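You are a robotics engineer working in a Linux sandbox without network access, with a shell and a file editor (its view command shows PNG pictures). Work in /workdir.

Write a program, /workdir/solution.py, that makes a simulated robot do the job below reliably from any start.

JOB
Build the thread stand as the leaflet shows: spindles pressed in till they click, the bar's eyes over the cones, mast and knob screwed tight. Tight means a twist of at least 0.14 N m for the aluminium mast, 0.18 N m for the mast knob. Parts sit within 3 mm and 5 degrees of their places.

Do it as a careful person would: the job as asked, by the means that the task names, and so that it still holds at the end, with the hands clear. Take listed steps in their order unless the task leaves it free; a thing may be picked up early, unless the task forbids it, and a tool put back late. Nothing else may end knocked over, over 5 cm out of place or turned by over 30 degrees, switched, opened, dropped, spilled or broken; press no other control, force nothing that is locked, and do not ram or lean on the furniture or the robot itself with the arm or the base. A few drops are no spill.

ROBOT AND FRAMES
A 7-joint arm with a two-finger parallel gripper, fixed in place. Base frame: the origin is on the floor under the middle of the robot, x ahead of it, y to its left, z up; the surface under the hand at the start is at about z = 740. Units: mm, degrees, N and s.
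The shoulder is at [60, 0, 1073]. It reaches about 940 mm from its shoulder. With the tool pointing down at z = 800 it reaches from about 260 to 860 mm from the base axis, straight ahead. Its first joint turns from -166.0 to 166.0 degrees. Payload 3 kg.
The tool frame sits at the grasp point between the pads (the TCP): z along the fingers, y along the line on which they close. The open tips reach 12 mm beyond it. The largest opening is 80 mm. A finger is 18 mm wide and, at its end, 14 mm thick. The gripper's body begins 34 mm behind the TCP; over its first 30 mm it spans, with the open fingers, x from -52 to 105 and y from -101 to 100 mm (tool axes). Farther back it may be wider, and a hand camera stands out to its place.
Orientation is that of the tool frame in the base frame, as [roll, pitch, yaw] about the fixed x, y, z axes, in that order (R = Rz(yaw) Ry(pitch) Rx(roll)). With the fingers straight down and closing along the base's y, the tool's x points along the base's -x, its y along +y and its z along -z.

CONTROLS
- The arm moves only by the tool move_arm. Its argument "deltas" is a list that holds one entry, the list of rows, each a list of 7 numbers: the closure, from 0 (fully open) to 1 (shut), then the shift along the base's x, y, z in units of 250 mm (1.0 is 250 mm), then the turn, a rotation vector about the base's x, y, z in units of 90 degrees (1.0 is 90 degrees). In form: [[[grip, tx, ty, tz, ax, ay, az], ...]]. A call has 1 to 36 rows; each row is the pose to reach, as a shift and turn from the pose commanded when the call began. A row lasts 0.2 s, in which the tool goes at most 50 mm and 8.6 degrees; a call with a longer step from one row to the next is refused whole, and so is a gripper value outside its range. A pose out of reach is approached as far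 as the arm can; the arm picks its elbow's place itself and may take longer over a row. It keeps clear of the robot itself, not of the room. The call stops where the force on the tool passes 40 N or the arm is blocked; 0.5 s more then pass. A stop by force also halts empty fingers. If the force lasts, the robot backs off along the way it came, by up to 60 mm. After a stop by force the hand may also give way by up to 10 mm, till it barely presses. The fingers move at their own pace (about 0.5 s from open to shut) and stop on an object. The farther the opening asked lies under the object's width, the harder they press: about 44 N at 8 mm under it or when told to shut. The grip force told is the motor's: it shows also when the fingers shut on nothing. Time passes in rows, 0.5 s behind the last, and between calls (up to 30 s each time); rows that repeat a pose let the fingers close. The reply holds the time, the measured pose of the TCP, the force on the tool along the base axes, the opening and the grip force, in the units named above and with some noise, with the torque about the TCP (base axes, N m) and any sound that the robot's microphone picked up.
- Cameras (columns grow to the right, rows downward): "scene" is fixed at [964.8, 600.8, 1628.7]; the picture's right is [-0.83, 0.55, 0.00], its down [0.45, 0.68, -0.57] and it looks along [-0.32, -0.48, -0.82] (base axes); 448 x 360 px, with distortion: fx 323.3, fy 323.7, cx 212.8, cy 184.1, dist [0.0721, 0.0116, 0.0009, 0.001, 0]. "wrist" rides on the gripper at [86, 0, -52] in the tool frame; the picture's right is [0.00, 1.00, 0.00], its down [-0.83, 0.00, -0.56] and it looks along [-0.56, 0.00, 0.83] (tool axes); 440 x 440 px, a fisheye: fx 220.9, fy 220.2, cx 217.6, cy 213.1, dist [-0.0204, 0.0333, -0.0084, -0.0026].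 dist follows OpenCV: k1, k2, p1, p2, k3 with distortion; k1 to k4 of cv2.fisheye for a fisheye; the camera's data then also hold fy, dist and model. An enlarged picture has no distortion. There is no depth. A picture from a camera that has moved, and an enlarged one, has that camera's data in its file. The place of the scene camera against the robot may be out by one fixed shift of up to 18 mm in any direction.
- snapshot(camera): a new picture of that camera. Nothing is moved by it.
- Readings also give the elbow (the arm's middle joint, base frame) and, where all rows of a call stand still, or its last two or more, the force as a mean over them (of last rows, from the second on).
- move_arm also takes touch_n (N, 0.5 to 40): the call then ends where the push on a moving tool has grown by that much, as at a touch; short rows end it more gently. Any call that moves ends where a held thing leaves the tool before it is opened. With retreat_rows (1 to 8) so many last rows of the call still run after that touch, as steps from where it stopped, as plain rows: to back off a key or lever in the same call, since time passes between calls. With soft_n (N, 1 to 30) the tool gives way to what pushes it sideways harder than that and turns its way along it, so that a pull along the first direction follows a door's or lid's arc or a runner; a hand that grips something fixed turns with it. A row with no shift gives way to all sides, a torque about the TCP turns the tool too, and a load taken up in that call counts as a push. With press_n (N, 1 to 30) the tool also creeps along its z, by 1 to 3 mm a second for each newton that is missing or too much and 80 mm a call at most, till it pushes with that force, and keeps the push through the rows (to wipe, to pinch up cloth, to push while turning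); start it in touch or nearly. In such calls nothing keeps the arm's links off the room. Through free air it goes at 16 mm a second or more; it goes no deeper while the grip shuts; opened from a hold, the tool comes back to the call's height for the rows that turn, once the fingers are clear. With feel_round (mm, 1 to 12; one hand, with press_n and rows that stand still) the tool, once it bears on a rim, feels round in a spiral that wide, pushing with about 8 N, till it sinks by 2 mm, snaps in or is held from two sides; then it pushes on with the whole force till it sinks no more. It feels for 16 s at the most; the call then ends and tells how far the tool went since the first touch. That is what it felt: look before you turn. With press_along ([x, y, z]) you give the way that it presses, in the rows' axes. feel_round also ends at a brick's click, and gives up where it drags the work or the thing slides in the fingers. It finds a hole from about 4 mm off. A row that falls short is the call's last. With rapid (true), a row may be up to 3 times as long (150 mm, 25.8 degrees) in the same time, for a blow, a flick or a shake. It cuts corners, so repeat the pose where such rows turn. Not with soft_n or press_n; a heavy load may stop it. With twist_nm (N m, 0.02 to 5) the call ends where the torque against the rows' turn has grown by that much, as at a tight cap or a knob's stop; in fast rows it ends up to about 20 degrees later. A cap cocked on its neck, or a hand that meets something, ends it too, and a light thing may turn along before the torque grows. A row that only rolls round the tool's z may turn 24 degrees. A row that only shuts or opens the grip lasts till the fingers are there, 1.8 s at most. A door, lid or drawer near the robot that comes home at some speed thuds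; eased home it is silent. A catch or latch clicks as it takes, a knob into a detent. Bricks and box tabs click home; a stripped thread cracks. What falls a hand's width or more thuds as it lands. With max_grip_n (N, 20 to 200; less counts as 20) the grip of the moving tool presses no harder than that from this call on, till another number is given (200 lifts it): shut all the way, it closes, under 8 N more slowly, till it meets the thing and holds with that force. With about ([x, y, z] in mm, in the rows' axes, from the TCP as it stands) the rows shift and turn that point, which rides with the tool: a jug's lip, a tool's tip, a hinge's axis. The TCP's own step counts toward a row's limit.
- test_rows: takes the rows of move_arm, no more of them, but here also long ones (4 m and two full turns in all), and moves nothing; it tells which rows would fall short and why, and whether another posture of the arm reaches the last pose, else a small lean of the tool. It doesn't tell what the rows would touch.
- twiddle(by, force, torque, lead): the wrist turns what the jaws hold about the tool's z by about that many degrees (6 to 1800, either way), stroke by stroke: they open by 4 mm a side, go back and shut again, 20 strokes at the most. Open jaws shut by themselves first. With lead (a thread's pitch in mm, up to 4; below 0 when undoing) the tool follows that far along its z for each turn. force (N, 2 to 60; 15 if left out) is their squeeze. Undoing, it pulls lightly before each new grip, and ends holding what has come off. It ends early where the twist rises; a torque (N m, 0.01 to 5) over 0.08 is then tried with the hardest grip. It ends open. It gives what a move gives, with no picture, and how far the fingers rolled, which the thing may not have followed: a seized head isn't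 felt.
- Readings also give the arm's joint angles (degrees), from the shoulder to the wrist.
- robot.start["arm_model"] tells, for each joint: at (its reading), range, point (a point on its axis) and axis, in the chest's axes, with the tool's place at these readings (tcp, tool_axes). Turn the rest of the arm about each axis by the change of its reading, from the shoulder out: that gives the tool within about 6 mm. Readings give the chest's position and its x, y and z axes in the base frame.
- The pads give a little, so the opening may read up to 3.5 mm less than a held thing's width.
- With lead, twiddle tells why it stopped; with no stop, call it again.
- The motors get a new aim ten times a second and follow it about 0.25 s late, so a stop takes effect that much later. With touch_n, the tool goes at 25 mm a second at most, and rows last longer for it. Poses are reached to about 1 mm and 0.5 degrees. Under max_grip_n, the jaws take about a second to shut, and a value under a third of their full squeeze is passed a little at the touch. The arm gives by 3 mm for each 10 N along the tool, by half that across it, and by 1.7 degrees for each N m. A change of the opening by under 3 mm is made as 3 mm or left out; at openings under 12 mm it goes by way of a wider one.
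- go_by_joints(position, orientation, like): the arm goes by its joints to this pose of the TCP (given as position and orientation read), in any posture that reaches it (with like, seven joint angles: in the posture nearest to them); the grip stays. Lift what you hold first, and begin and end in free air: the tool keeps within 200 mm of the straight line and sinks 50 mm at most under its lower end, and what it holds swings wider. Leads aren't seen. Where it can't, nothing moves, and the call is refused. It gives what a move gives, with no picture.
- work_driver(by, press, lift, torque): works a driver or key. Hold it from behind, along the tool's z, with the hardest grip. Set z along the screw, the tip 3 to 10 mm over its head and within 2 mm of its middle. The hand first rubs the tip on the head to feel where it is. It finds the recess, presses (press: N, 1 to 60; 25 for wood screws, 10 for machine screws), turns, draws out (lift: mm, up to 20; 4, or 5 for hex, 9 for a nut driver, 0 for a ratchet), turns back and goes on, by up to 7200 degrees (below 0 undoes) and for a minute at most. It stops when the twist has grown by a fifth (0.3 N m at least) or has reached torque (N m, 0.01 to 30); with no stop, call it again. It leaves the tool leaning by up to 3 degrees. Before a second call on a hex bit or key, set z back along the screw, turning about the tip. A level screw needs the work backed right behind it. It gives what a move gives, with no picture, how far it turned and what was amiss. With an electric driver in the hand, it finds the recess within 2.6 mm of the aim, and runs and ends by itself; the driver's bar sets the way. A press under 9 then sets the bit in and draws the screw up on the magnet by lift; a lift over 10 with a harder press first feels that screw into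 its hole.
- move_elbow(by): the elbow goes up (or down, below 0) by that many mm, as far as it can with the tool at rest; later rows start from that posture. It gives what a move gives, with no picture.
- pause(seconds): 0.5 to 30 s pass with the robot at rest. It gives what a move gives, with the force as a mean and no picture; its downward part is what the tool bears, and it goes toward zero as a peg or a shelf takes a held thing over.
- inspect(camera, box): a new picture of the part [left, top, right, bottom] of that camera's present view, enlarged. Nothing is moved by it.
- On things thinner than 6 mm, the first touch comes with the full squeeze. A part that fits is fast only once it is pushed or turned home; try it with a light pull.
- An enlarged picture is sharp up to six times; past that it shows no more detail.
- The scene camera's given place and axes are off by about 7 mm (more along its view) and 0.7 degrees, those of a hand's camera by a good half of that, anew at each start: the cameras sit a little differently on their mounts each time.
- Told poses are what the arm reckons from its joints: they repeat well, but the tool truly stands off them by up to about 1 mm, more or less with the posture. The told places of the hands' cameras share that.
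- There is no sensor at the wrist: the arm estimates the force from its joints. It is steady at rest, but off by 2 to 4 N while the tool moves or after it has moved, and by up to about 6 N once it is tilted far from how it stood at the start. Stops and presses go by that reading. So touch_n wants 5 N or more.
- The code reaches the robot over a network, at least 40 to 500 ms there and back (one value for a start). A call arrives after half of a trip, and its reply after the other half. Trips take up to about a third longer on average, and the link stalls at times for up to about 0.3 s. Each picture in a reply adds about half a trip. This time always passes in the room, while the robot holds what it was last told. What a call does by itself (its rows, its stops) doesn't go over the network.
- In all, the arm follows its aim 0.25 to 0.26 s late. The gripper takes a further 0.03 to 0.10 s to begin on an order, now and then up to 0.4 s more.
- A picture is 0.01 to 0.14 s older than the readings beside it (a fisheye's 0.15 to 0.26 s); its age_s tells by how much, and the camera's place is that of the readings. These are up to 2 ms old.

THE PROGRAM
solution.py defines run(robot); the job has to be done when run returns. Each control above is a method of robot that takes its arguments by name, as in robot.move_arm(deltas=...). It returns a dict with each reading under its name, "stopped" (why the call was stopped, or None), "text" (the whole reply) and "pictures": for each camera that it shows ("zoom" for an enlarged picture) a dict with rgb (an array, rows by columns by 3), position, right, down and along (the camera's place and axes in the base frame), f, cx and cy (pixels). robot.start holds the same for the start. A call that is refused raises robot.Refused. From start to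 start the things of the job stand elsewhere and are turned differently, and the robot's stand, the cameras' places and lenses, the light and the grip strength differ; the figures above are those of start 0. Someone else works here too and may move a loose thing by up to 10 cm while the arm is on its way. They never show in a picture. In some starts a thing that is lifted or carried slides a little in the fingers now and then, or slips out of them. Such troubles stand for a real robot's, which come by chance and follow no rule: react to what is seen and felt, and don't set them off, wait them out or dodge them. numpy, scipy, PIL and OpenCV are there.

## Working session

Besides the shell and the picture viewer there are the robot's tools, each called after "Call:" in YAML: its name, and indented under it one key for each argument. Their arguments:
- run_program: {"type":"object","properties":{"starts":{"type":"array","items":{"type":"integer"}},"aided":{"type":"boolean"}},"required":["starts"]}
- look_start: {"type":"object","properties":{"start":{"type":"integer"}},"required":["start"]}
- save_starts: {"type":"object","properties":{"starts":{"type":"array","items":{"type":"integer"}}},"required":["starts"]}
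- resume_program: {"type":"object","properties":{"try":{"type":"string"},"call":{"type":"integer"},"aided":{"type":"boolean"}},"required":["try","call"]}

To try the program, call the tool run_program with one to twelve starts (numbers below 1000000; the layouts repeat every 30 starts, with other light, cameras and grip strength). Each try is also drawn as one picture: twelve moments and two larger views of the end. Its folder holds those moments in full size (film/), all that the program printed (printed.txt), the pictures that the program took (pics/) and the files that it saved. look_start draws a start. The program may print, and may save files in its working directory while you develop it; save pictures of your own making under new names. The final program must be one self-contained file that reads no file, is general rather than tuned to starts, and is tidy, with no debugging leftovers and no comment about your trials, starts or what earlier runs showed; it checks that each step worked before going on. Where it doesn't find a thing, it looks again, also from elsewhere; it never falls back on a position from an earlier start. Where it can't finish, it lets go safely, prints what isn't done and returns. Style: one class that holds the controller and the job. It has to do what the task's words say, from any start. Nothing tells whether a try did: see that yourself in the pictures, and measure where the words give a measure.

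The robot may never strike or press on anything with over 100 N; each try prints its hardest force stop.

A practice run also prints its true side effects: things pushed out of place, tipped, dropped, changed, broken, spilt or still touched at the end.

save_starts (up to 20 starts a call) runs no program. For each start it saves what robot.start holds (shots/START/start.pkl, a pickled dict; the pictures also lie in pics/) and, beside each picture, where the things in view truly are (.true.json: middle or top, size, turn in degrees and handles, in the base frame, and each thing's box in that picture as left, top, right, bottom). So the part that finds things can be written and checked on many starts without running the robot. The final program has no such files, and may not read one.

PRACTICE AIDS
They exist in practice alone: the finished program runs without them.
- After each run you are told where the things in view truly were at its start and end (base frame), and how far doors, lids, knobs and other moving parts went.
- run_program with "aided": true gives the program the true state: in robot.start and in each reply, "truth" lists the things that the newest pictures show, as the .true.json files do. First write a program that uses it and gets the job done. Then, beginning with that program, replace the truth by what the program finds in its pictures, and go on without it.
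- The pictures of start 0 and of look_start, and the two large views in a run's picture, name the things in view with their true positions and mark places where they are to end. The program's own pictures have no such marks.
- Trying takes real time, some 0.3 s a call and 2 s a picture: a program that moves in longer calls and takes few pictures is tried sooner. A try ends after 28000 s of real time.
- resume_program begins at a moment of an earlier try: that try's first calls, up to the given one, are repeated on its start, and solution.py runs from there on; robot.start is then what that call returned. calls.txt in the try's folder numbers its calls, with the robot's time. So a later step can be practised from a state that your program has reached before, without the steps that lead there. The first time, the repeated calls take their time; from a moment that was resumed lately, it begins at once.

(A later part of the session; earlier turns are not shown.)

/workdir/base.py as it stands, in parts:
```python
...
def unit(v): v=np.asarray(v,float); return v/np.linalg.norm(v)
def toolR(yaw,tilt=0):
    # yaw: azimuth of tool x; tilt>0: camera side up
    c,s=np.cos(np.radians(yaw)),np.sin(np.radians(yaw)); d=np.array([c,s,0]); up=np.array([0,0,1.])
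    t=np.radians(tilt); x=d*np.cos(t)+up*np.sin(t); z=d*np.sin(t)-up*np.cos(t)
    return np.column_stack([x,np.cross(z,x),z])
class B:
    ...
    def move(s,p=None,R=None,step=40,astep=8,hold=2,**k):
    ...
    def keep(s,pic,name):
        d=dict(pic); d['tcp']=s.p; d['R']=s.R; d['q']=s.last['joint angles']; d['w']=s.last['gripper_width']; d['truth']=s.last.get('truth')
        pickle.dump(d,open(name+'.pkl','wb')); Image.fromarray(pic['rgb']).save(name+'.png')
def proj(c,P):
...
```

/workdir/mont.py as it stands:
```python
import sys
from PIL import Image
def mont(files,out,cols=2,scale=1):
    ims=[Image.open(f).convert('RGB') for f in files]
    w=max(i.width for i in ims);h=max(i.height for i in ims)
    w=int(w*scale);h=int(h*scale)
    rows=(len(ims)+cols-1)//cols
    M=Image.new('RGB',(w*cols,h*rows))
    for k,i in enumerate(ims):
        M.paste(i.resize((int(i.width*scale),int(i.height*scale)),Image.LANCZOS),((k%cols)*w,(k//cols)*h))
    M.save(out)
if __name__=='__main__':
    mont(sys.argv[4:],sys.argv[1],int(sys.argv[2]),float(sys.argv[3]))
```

View /workdir/tmp/a.png

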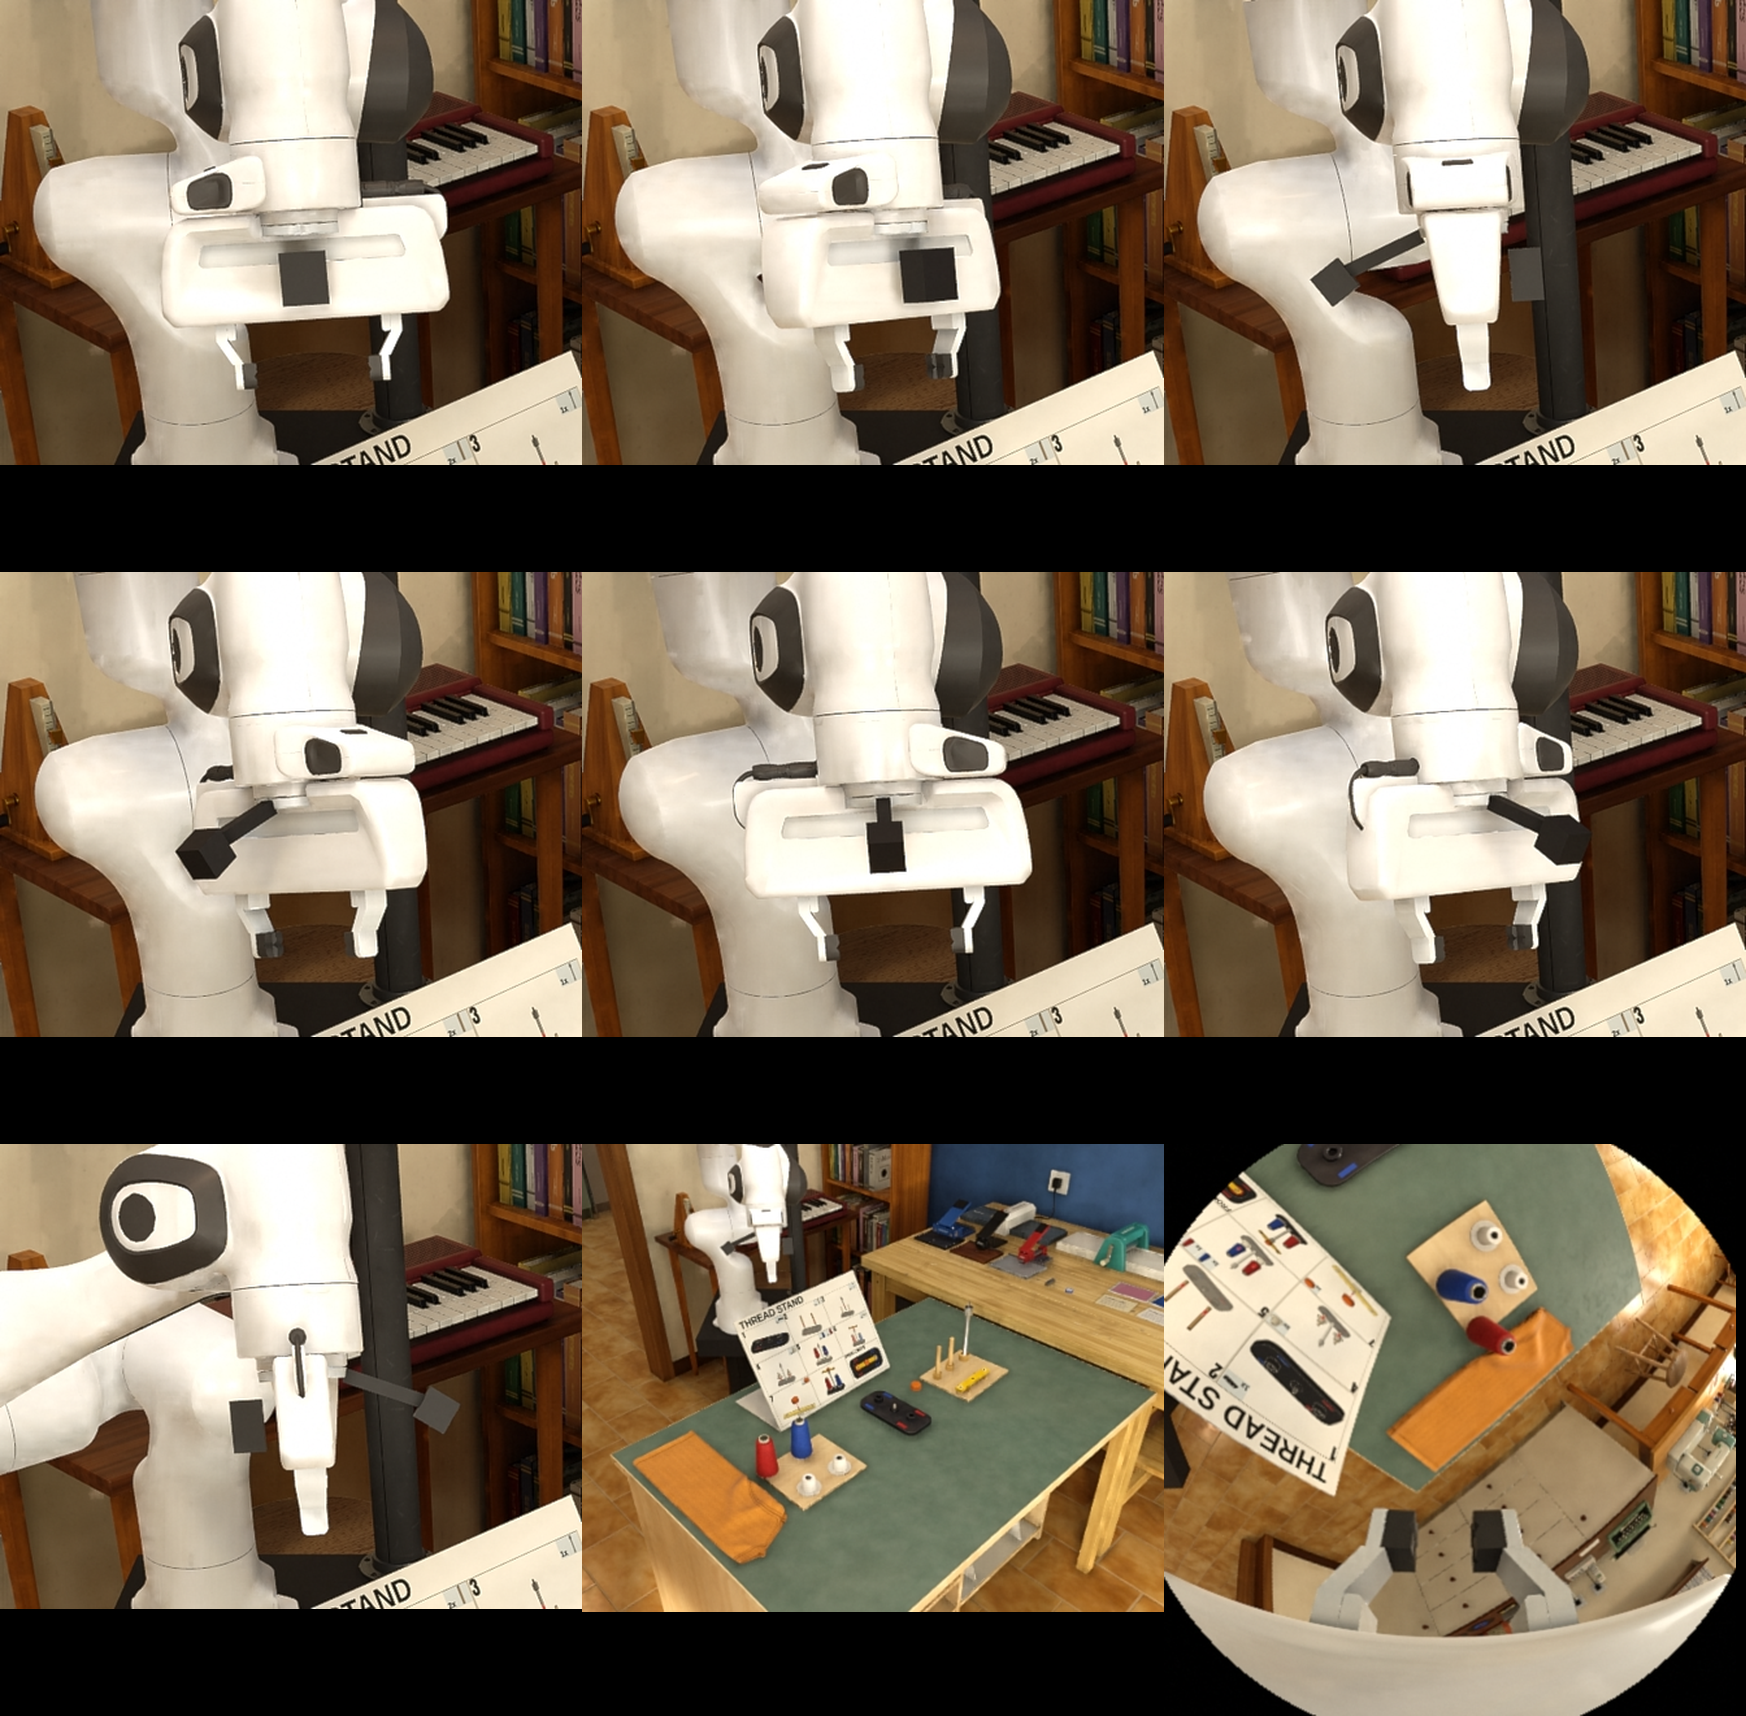

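```bash
cd /workdir; cat > tmp/grid.py <<'EOF'
import sys; sys.path.insert(0,'/workdir')
from base import *
def ortho(f,ax,off=0):
    c=pickle.load(open(f,'rb'))
    S=3
    u=np.arange(-130*S,130*S)/S; v=np.arange(-260*S,30*S)/S
    U,V=np.meshgrid(u,v)
    P=c['tcp']+U.reshape(-1,1)*c['R'][:,ax]+V.reshape(-1,1)*c['R'][:,2]+off*c['R'][:,1-ax]
    m=proj(c,P).reshape(*U.shape,2).astype(np.float32)
    im=cv2.remap(c['rgb'],m[...,0],m[...,1],cv2.INTER_CUBIC)
    for a in range(-120,130,20):
        cv2.line(im,((a+130)*S,0),((a+130)*S,im.shape[0]),(0,160,255),1); cv2.putText(im,str(a),((a+130)*S+2,im.shape[0]-5),0,0.4,(0,255,0))
    for a in range(-240,30,20):
        cv2.line(im,(0,(a+260)*S),(im.shape[1],(a+260)*S),(0,160,255),1); cv2.putText(im,str(a),(2,(a+260)*S-2),0,0.4,(0,255,0))
    return im
R='runs/003_start2/'
Image.fromarray(np.hstack([ortho(R+'h2.pkl',0),ortho(R+'h0.pkl',1)])).save('tmp/a.png')
EOF
python3 tmp/grid.py
```

```text
(no output)
```

View /workdir/tmp/a.png

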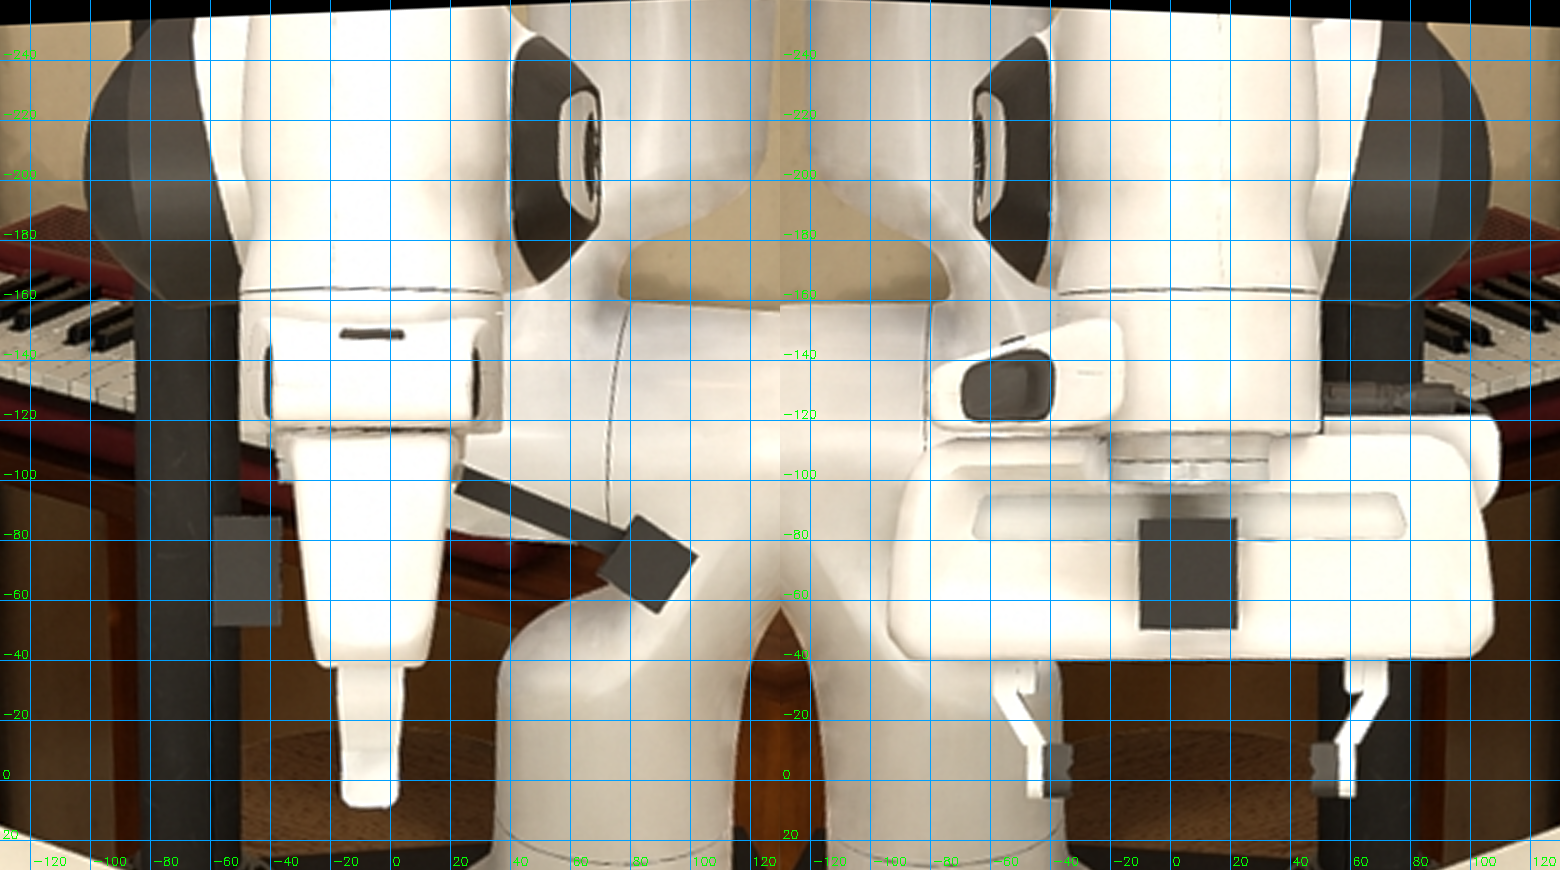

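```bash
cd /workdir
cat > tmp/ik.py <<'EOF'
import sys; sys.path.insert(0,'/workdir')
from base import *
st=pickle.load(open('shots/2/start.pkl','rb')); M=st['arm_model']
q0=np.array(M['at']); Pt=np.array(M['point'])+st['chest position']; Ax=np.array(M['axis']); tcp=np.array(M['tcp'])+st['chest position']; R0=np.array(M['tool_axes']).T
def fk(q):
    R=np.eye(3); t=np.zeros(3); A=[];P=[]
    for i in range(7):
        A.append(R@Ax[i]); P.append(R@Pt[i]+t)
        Ri=Rot.from_rotvec(unit(Ax[i])*np.radians(q[i]-q0[i])).as_matrix()
        t=t+R@(Pt[i]-Ri@Pt[i]); R=R@Ri
    p=R@tcp+t; A=np.array(A);P=np.array(P)
    return p,R@R0,np.vstack([np.cross(A,p-P).T/1000,A.T])
print(np.round(fk(np.zeros(7))[0]),np.round(fk(np.zeros(7))[1],2))
q=q0.copy()
for i in range(6):
    c=pickle.load(open(f'runs/003_start2/h{i}.pkl','rb'))
    p0,Ra,_=fk(q); w=Rot.from_matrix(c['R']@Ra.T).as_rotvec()
    for s in np.linspace(0,1,15)[1:]:
        for k in range(3):
            p,R,J=fk(q); e=np.r_[(p0+(c['tcp']-p0)*s-p)/1000,Rot.from_matrix(Rot.from_rotvec(w*s).as_matrix()@Ra@R.T).as_rotvec()]
            q=q+np.degrees(np.linalg.pinv(J)@e)
    print(np.round(q,1),c['q'],np.round(fk(c['q'])[0]-c['tcp'],1))
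    q=np.array(c['q'])
EOF
python3 tmp/ik.py
cat base.py > solution.py; cat >> solution.py <<'EOF'
CAM=np.array([86,0,-52.]); AL=unit([-0.5629,0,0.8265])
def run(robot):
    b=B(robot)
    b.move([600,300,1120])
    def look(name,P,yaw,tilt,dist,size):
        R=toolR(yaw,tilt); p=np.array(P)-R@AL*dist-R@CAM
        r=b.move(p,R,hold=3)
        print(name,p.round(),b.p,b.last['joint angles'],r['stopped'])
        h=size/dist*221/2
        z=robot.inspect(camera='wrist',box=[int(218-h),int(213-h),int(218+h),int(213+h)])
        print(z['text'],{k:v for k,v in z['pictures']['zoom'].items() if k!='rgb'})
        b.keep(z['pictures']['zoom'],name)
    F=[787,142,760]
    look('f0',F,180,0,260,240)
    b.keep(robot.snapshot(camera='wrist')['pictures']['wrist'],'w0')
    look('f1',F,120,10,260,240)
    look('f2',F,90,25,260,240)
    look('f3',F,180,30,260,240)
    look('f4',F,250,10,260,240)
    look('f5',F,200,-25,240,170)
    look('f6',F,200,-25,240,70)
    b.move(b.p+[0,0,130])
    look('m0',[673,440,850],270,-35,260,250)
    look('m1',[673,470,915],270,-35,260,80)
    look('m2',[673,470,800],240,-25,300,120)
    look('m3',[740,400,780],200,0,300,240)
    look('m4',[603,406,748],240,-10,260,80)
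    b.move([650,100,1080],toolR(180))
    look('c0',[764,-191,800],100,-30,260,140)
    look('c1',[760,-62,764],100,-25,240,80)
    b.move([650,0,1080],toolR(180))
    look('c2',[700,-100,780],180,20,330,340)
EOF
```

```text
[ -28.   -0. 1980.] [[ 1. -0. -0.]
 [ 0.  1.  0.]
 [ 0. -0.  1.]]
[  8.9 -15.1  13.2 129.6  -2.1  44.2  14.6] [8.9, -15.1, 13.2, 129.7, -2.0, 44.2, 14.5] [-0.4  0.2 -0.2]
[ 14.8 -14.9   7.7 129.9  -4.1  43.8 -29.2] [14.8, -14.9, 7.6, 129.9, -4.1, 43.9, -29.3] [-0.1 -0.6 -0.3]
[ 20.4 -14.8   2.3 129.9  -6.4  44.  -72.8] [20.5, -14.8, 2.2, 129.9, -6.3, 44.0, -72.9] [0.1 0.2 0.3]
[  26.1  -14.7   -3.1  129.7   -8.1   44.2 -116.4] [26.1, -14.6, -3.1, 129.7, -8.0, 44.3, -116.4] [ 0.1 -0.4 -0.8]
[  31.4  -14.8   -7.9  129.5  -11.    44.7 -159. ] [31.4, -14.8, -7.9, 129.5, -10.9, 44.7, -159.1] [ 0.2 -0.3  0.7]
[  37.3  -15.2  -13.6  129.6  -12.    44.9 -203.8] [37.3, -15.2, -13.6, 129.6, -12.0, 44.9, -203.8] [-0.1  0.4 -0.1]
```

Call:
run_program:
  starts: [0]
  aided: true

```text
start 0: the program ran to its end; ended at 57 s after 35 calls; force stops 0; side effects: none; picture: runs/004_start0/film.png
truly, at the start (base frame, mm): oblong iron foot middle [787.0, 142.0, 757.0], turned 111.0 degrees; cone holder middle [571.0, -214.0, 756.0], turned -118.0 degrees; red thread cone middle [582.0, -11.0, 792.0], turned 85.0 degrees; cone holder middle [760.0, -62.0, 764.0], turned 90.0 degrees; blue thread cone middle [764.0, -191.0, 800.0], turned 62.0 degrees; thread guide bar middle [766.0, 387.0, 760.0], turned 92.0 degrees; wooden spindle middle [678.0, 339.0, 800.0], turned 92.0 degrees; wooden spindle middle [676.0, 399.0, 800.0], turned 92.0 degrees; aluminium mast middle [673.0, 470.0, 844.0], turned 92.0 degrees; mast knob middle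 [603.0, 406.0, 748.0], turned 163.0 degrees; thread stand leaflet middle [424.0, 90.0, 873.0], turned 92.0 degrees
truly, at the end (base frame, mm): oblong iron foot middle [787.0, 142.0, 757.0], turned 111.0 degrees; cone holder middle [571.0, -214.0, 756.0], turned -118.0 degrees; red thread cone middle [582.0, -11.0, 792.0], turned 85.0 degrees; cone holder middle [760.0, -62.0, 764.0], turned 90.0 degrees; blue thread cone middle [764.0, -191.0, 800.0], turned 62.0 degrees; thread guide bar middle [766.0, 387.0, 760.0], turned 92.0 degrees; wooden spindle middle [678.0, 339.0, 800.0], turned 92.0 degrees; wooden spindle middle [676.0, 399.0, 800.0], turned 92.0 degrees; aluminium mast middle [673.0, 470.0, 844.0], turned 92.0 degrees; mast knob middle [603.0, 406.0, 748.0], turned 163.0 degrees; cone board middle [715.0, -110.0, 744.0], turned 90.0 degrees; thread stand leaflet middle [424.0, 90.0, 873.0], turned 92.0 degrees; orange t-shirt middle [605.0, -344.0, 746.0], its own corners (two of the hem, then the upper outer ends) [[377.0, -266.0, 742.0], [379.0, -271.0, 756.0], [706.0, -348.0, 749.0], [717.0, -366.0, 748.0]], the middle of its top edge [809.0, -428.0, 749.0], 47% lying open
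None
6.34 times; it has an f, cx and cy of its own {'position': array([ 674. ,  226.6, 1005.8]), 'right': array([-1.0e+00, -5.9e-03,  9.0e-04]), 'down': array([-0.0012,  0.3579,  0.9337]), 'along': array([-0.0057,  0.9337, -0.3579]), 'f': 1401.2, 'cx': 216.9, 'cy': 220.2, 'age_s': 0.159}
m2 [594. 333. 943.] [594.1 333.1 943.2] [29.6, 16.6, 2.8, 123.6, 32.0, 20.2, -56.1] None
4.79 times; it has an f, cx and cy of its own {'position': array([543.8, 246.2, 953.2]), 'right': array([-0.8656,  0.5007, -0.0019]), 'down': array([0.2545, 0.4433, 0.8595]), 'along': array([ 0.4312,  0.7435, -0.5112]), 'f': 1057.9, 'cx': 220.4, 'cy': 222.9, 'age_s': 0.157}
m3 [662. 372. 976.] [661.9 372.  975.9] [43.3, 34.0, -14.8, 85.0, 9.4, 62.1, 6.7] None
2.20 times; it has an f, cx and cy of its own {'position': array([ 580.3,  342.3, 1027. ]), 'right': array([-3.393e-01,  9.406e-01,  8.000e-04]), 'down': array([0.7771, 0.2799, 0.5636]), 'along': array([ 0.53  ,  0.1918, -0.826 ]), 'f': 485.3, 'cx': 220.1, 'cy': 221.4, 'age_s': 0.159}
m4 [559. 330. 898.] [558.8 329.9 898.5] [39.3, 19.2, -6.1, 123.4, 12.9, 29.3, -37.3] None
6.34 times; it has an f, cx and cy of its own {'position': array([511.6, 248.3, 934.1]), 'right': array([-0.8669,  0.4984, -0.0029]), 'down': array([0.3565, 0.6242, 0.6951]), 'along': array([ 0.3483,  0.6017, -0.7188]), 'f': 1401.2, 'cx': 216.9, 'cy': 220.2, 'age_s': 0.164}
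c0 [741. -59. 911.] [741.2 -58.5 910.9] [37.2, 41.4, -42.7, 100.5, -4.4, 42.8, 86.3] None
3.50 times; it has an f, cx and cy of its own {'position': array([723.2,  40.7, 912.3]), 'right': array([0.9842, 0.1773, 0.001 ]), 'down': array([ 0.0766, -0.43  ,  0.8996]), 'along': array([ 0.1599, -0.8852, -0.4368]), 'f': 772.3, 'cx': 220.3, 'cy': 222.3, 'age_s': 0.187}
c1 [742.  43. 876.] [741.5  42.8 875.5] [40.0, 44.2, -37.3, 96.7, -0.1, 46.2, 91.5] None
5.89 times; it has an f, cx and cy of its own {'position': array([724.7, 141.2, 885.6]), 'right': array([0.9855, 0.17  , 0.0024]), 'down': array([ 0.0847, -0.5029,  0.8602]), 'along': array([ 0.1474, -0.8475, -0.51  ]), 'f': 1301.1, 'cx': 220.6, 'cy': 223.6, 'age_s': 0.175}
c2 [ 682. -100. 1022.] [ 681.8 -100.3 1021.8] [11.0, 32.1, -25.5, 80.9, 8.8, 89.4, -15.0] None
1.57 times; it has an f, cx and cy of its own {'position': array([ 618.2, -100.6, 1099.6]), 'right': array([-0.001 ,  1.    ,  0.0015]), 'down': array([9.690e-01, 5.000e-04, 2.467e-01]), 'along': array([ 0.2467,  0.0017, -0.969 ]), 'f': 347.0, 'cx': 220.0, 'cy': 221.3, 'age_s': 0.172}
```

```bash
cd /workdir; R=runs/004_start0; python3 mont.py tmp/a.png 4 1 $R/f?.png $R/m?.png $R/c?.png $R/w0.png
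```

```text
(no output)
```

View /workdir/tmp/a.png

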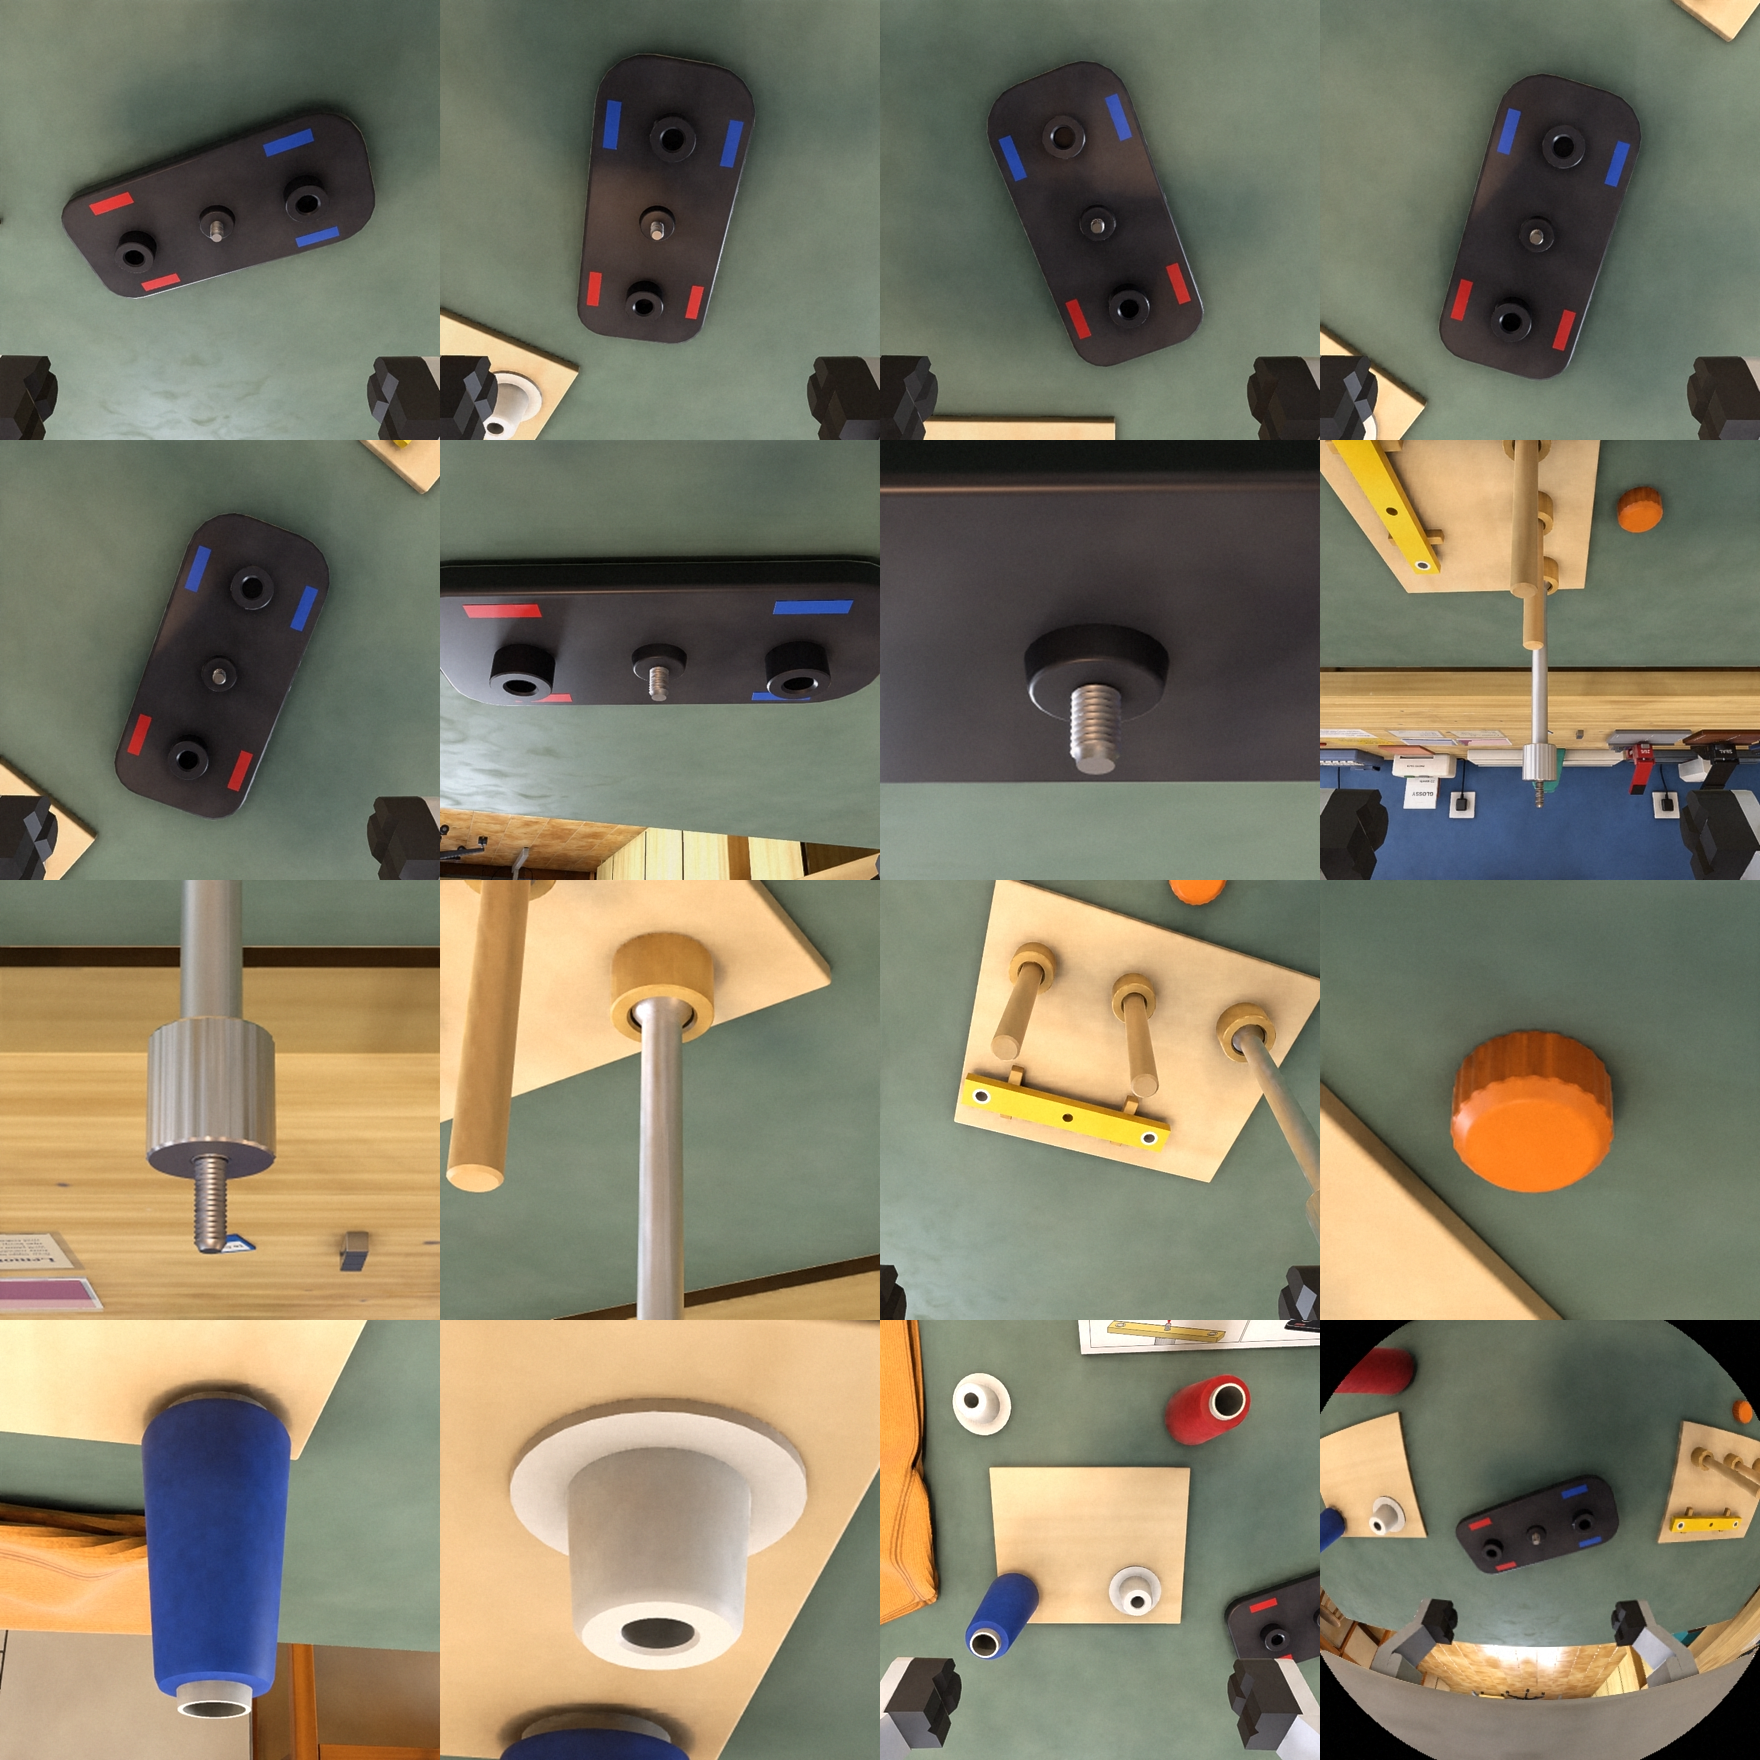

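```bash
cd /workdir; cat > tmp/cal.py <<'EOF'
import sys; sys.path.insert(0,'/workdir')
from base import *
from scipy.optimize import least_squares
R='runs/004_start0/'
def load(n): return pickle.load(open(R+n+'.pkl','rb'))
def corr(c,x):
    d=dict(c); Q=c['R']@Rot.from_rotvec(np.radians(x[3:6])).as_matrix()@c['R'].T
    d['position']=c['position']+c['R']@x[:3]
    for k in ('right','down','along'): d[k]=Q@c[k]
    return d
def marks(c):
    im=c['rgb'].astype(float); out=[]
    for name,s in (('r',im[...,0]-im[...,1]),('b',im[...,2]-im[...,0])):
        m=(s>70).astype(np.uint8); n,l,st,ce=cv2.connectedComponentsWithStats(m)
        for i in range(1,n):
            if st[i,4]>60:
                mm=cv2.dilate((l==i).astype(np.uint8),np.ones((5,5)))>0
                hi=np.median(s[l==i]); w=np.clip((s-10)/(hi-10),0,1)*mm
                Y,X=np.indices(s.shape); out.append((name,(w*X).sum()/w.sum(),(w*Y).sum()/w.sum(),w.sum()))
    return out
if __name__=='__main__':
    C=[load(f'f{i}') for i in range(6)]
    def model(x):
        t=np.radians(x[8]); u=np.array([np.cos(t),np.sin(t),0]); v=np.array([-u[1],u[0],0])
        return np.array([[x[6],x[7],x[11]]+a*x[9]*u+b*x[10]*v for a in(-1,1) for b in(-1,1)])
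    x=np.r_[np.zeros(6),787,142,111,56,37,754.]
    obs=[]
    for k,c in enumerate(C):
        p=proj(c,model(x))
        for m in marks(c):
            d=np.linalg.norm(p-m[1:3],axis=1); j=d.argmin()
            if d[j]<20 and not(k==5 and m[3]<500): obs.append((k,j,m[1:3],m[3]))
    def res(x): return np.concatenate([proj(corr(C[k],x),model(x)[j])[0]-m for k,j,m,_ in obs])
    s=least_squares(res,x); print(s.x.round(2),np.abs(s.fun).max(),s.fun.std(),len(obs)); print(np.sqrt(np.diag(np.linalg.inv(s.jac.T@s.jac))).round(2)*0.2)
    print(s.fun.reshape(-1,2).round(2).T)
    np.save('tmp/x.npy',s.x)
EOF
python3 tmp/cal.py
cat > tmp/prof.py <<'EOF'
import sys; sys.path.insert(0,'/workdir'); sys.path.insert(0,'/workdir/tmp')
from cal import *
x=np.load('tmp/x.npy')
def plane(c,O,u,v,ur,vr,S,g=5):
    U,V=np.meshgrid(np.arange(ur[0]*S,ur[1]*S)/S,np.arange(vr[0]*S,vr[1]*S)/S)
    P=np.array(O)+U.reshape(-1,1)*u+V.reshape(-1,1)*v
    m=proj(c,P).reshape(*U.shape,2).astype(np.float32)
    im=cv2.remap(c['rgb'],m[...,0],m[...,1],cv2.INTER_CUBIC)
    for a in range(int(np.ceil(ur[0]/g))*g,ur[1],g):
        X=int((a-ur[0])*S); im[::3,X]=(0,255,255); cv2.putText(im,str(a),(X+2,im.shape[0]-5),0,0.4,(255,0,255))
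    for a in range(int(np.ceil(vr[0]/g))*g,vr[1],g):
        Y=int((a-vr[0])*S); im[Y,::3]=(0,255,255); cv2.putText(im,str(a),(2,Y-2),0,0.4,(255,0,255))
    return Image.fromarray(im)
def side(n,O,ur,vr,S,g=5):
    c=corr(load(n),x); u=unit(np.cross([0,0,1],np.array(O)-c['position']))
    return plane(c,O,u,np.array([0,0,1.]),ur,vr,S,g)
if __name__=='__main__':
    t=np.radians(x[8]); u=np.array([np.cos(t),np.sin(t),0]); v=np.array([-u[1],u[0],0]); F=np.array([x[6],x[7],740])
    ims=[side('f6',F,(-20,20),(5,45),12),side('f5',F+55*u,(-20,20),(5,45),12),side('m1',[673,470,748],(-20,20),(135,200),9),
     side('c1',[760,-62,748],(-33,33),(-15,45),8),side('c0',[764,-191,748],(-35,35),(-10,115),5),side('m4',[603,406,740],(-20,20),(-15,35),12)]
    for i,m in enumerate(ims): m.save(f'tmp/p{i}.png')
EOF
python3 tmp/prof.py; python3 mont.py tmp/a.png 3 1 tmp/p[0-5].png
```

```text
[ 1.0800e+00 -5.0000e-02  2.1000e-01 -5.0000e-02  2.1000e-01 -2.2000e-01
  7.8679e+02  1.4148e+02  1.1107e+02  5.8020e+01  3.6050e+01  7.5600e+02] 0.687612644942547 0.2547461244973158 22
[1.938 0.432 2.192 0.086 0.094 0.128 0.068 0.086 0.136 0.706 0.434 0.34 ]
[[ 0.33  0.09  0.44 -0.11 -0.12 -0.03  0.38  0.05 -0.25 -0.14  0.02 -0.21
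   0.32  0.42  0.15  0.03 -0.08  0.04 -0.15 -0.27 -0.69  0.1 ]
 [ 0.09  0.3   0.01 -0.03  0.35  0.11  0.08  0.46 -0.37  0.01  0.51 -0.02
  -0.3  -0.49 -0.19 -0.3   0.02  0.04  0.02  0.   -0.25  0.06]]
```

View /workdir/tmp/a.png

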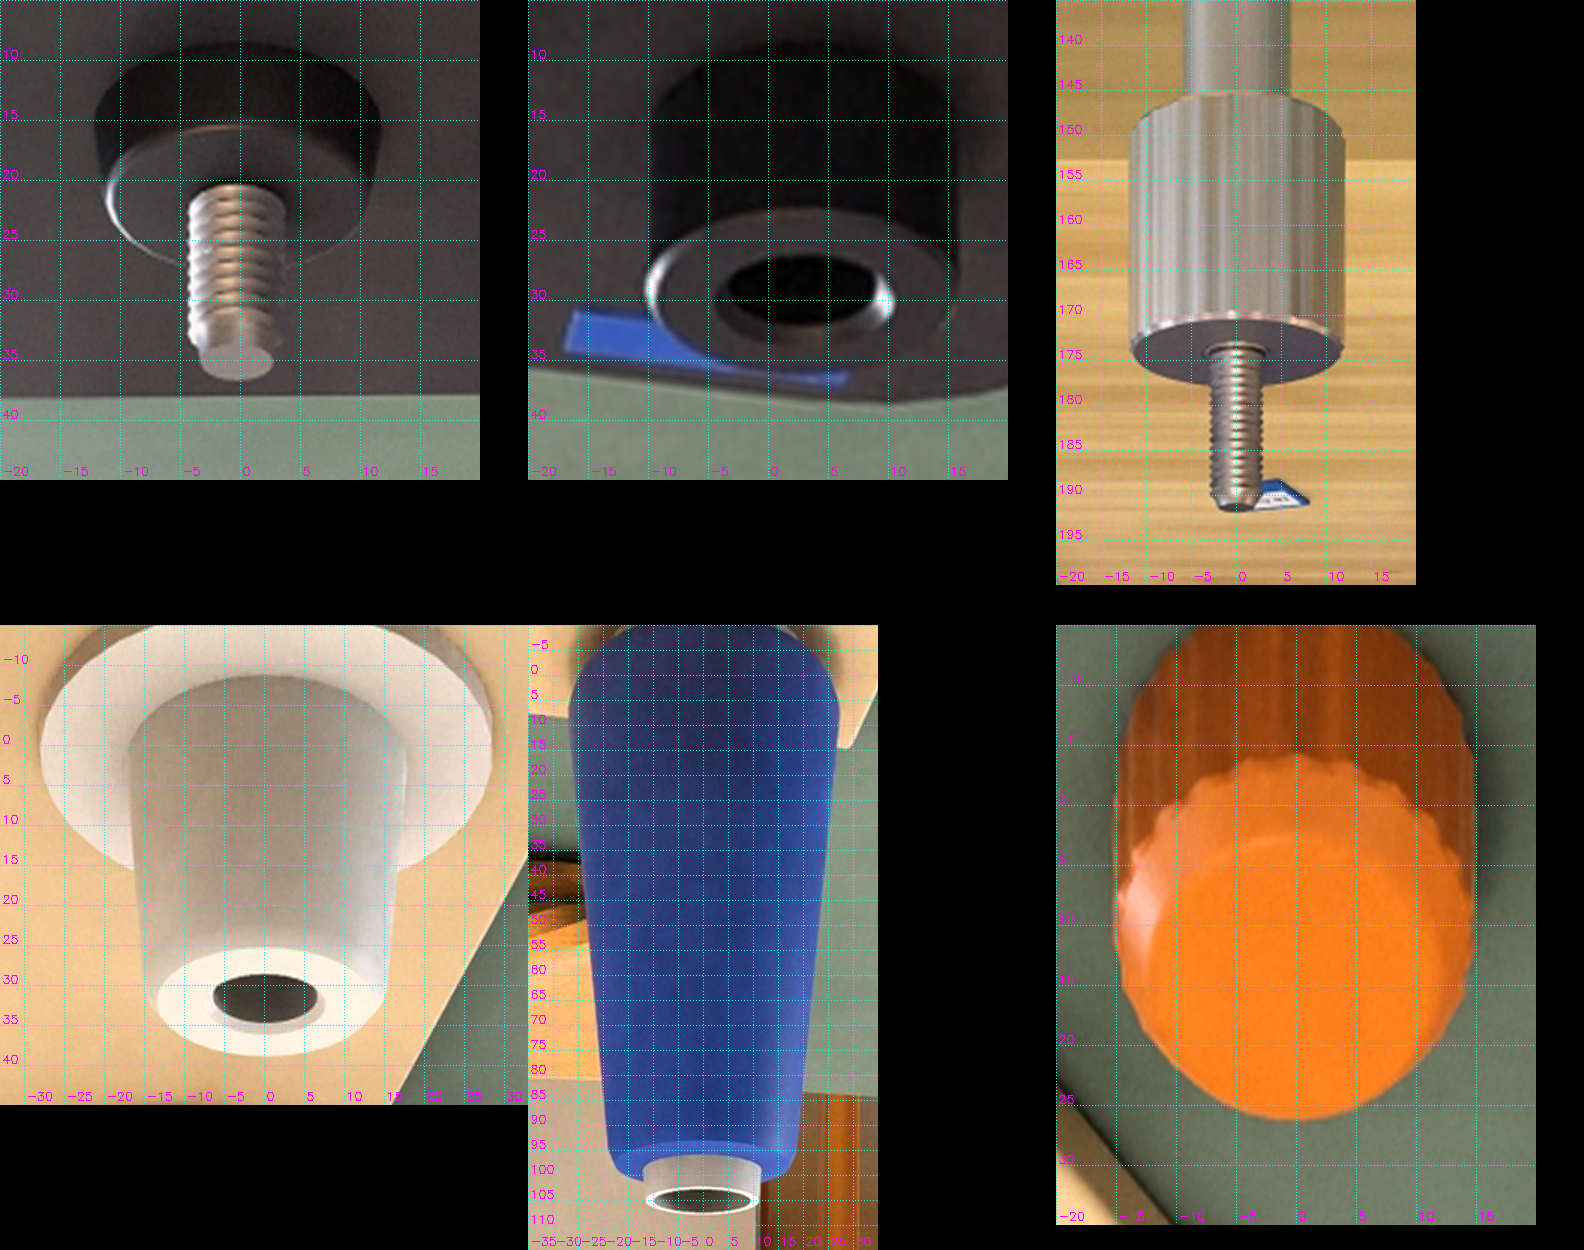

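```bash
cd /workdir; cat > tmp/prof2.py <<'EOF'
import sys; sys.path.insert(0,'/workdir'); sys.path.insert(0,'/workdir/tmp')
from prof import *
def ax(t): t=np.radians(t); u=np.array([np.cos(t),np.sin(t),0]); return u,np.array([-u[1],u[0],0])
u,v=ax(x[8])
a=plane(corr(load('f3'),x),[x[6],x[7],756],u,v,(-110,110),(-55,55),4,10)
u,v=ax(92)
b=plane(corr(load('m3'),x),[766,387,764],u,v,(-110,110),(-25,25),4,10)
c=plane(corr(load('m3'),x),[766,387,748],u,v,(-90,130),(-50,140),4,10)
d=side('m2',[673,470,748],(-25,25),(-15,45),10)
e=plane(corr(load('c2'),x),[715,-110,748],*ax(90),(-110,110),(-100,100),3,10)
M=Image.new('RGB',(1560,1420)); M.paste(a,(0,0)); M.paste(b,(0,445)); M.paste(c,(0,650)); M.paste(d,(890,0)); M.paste(e,(890,620)); M.save('tmp/a.png')
EOF
python3 tmp/prof2.py
```

```text
(no output)
```

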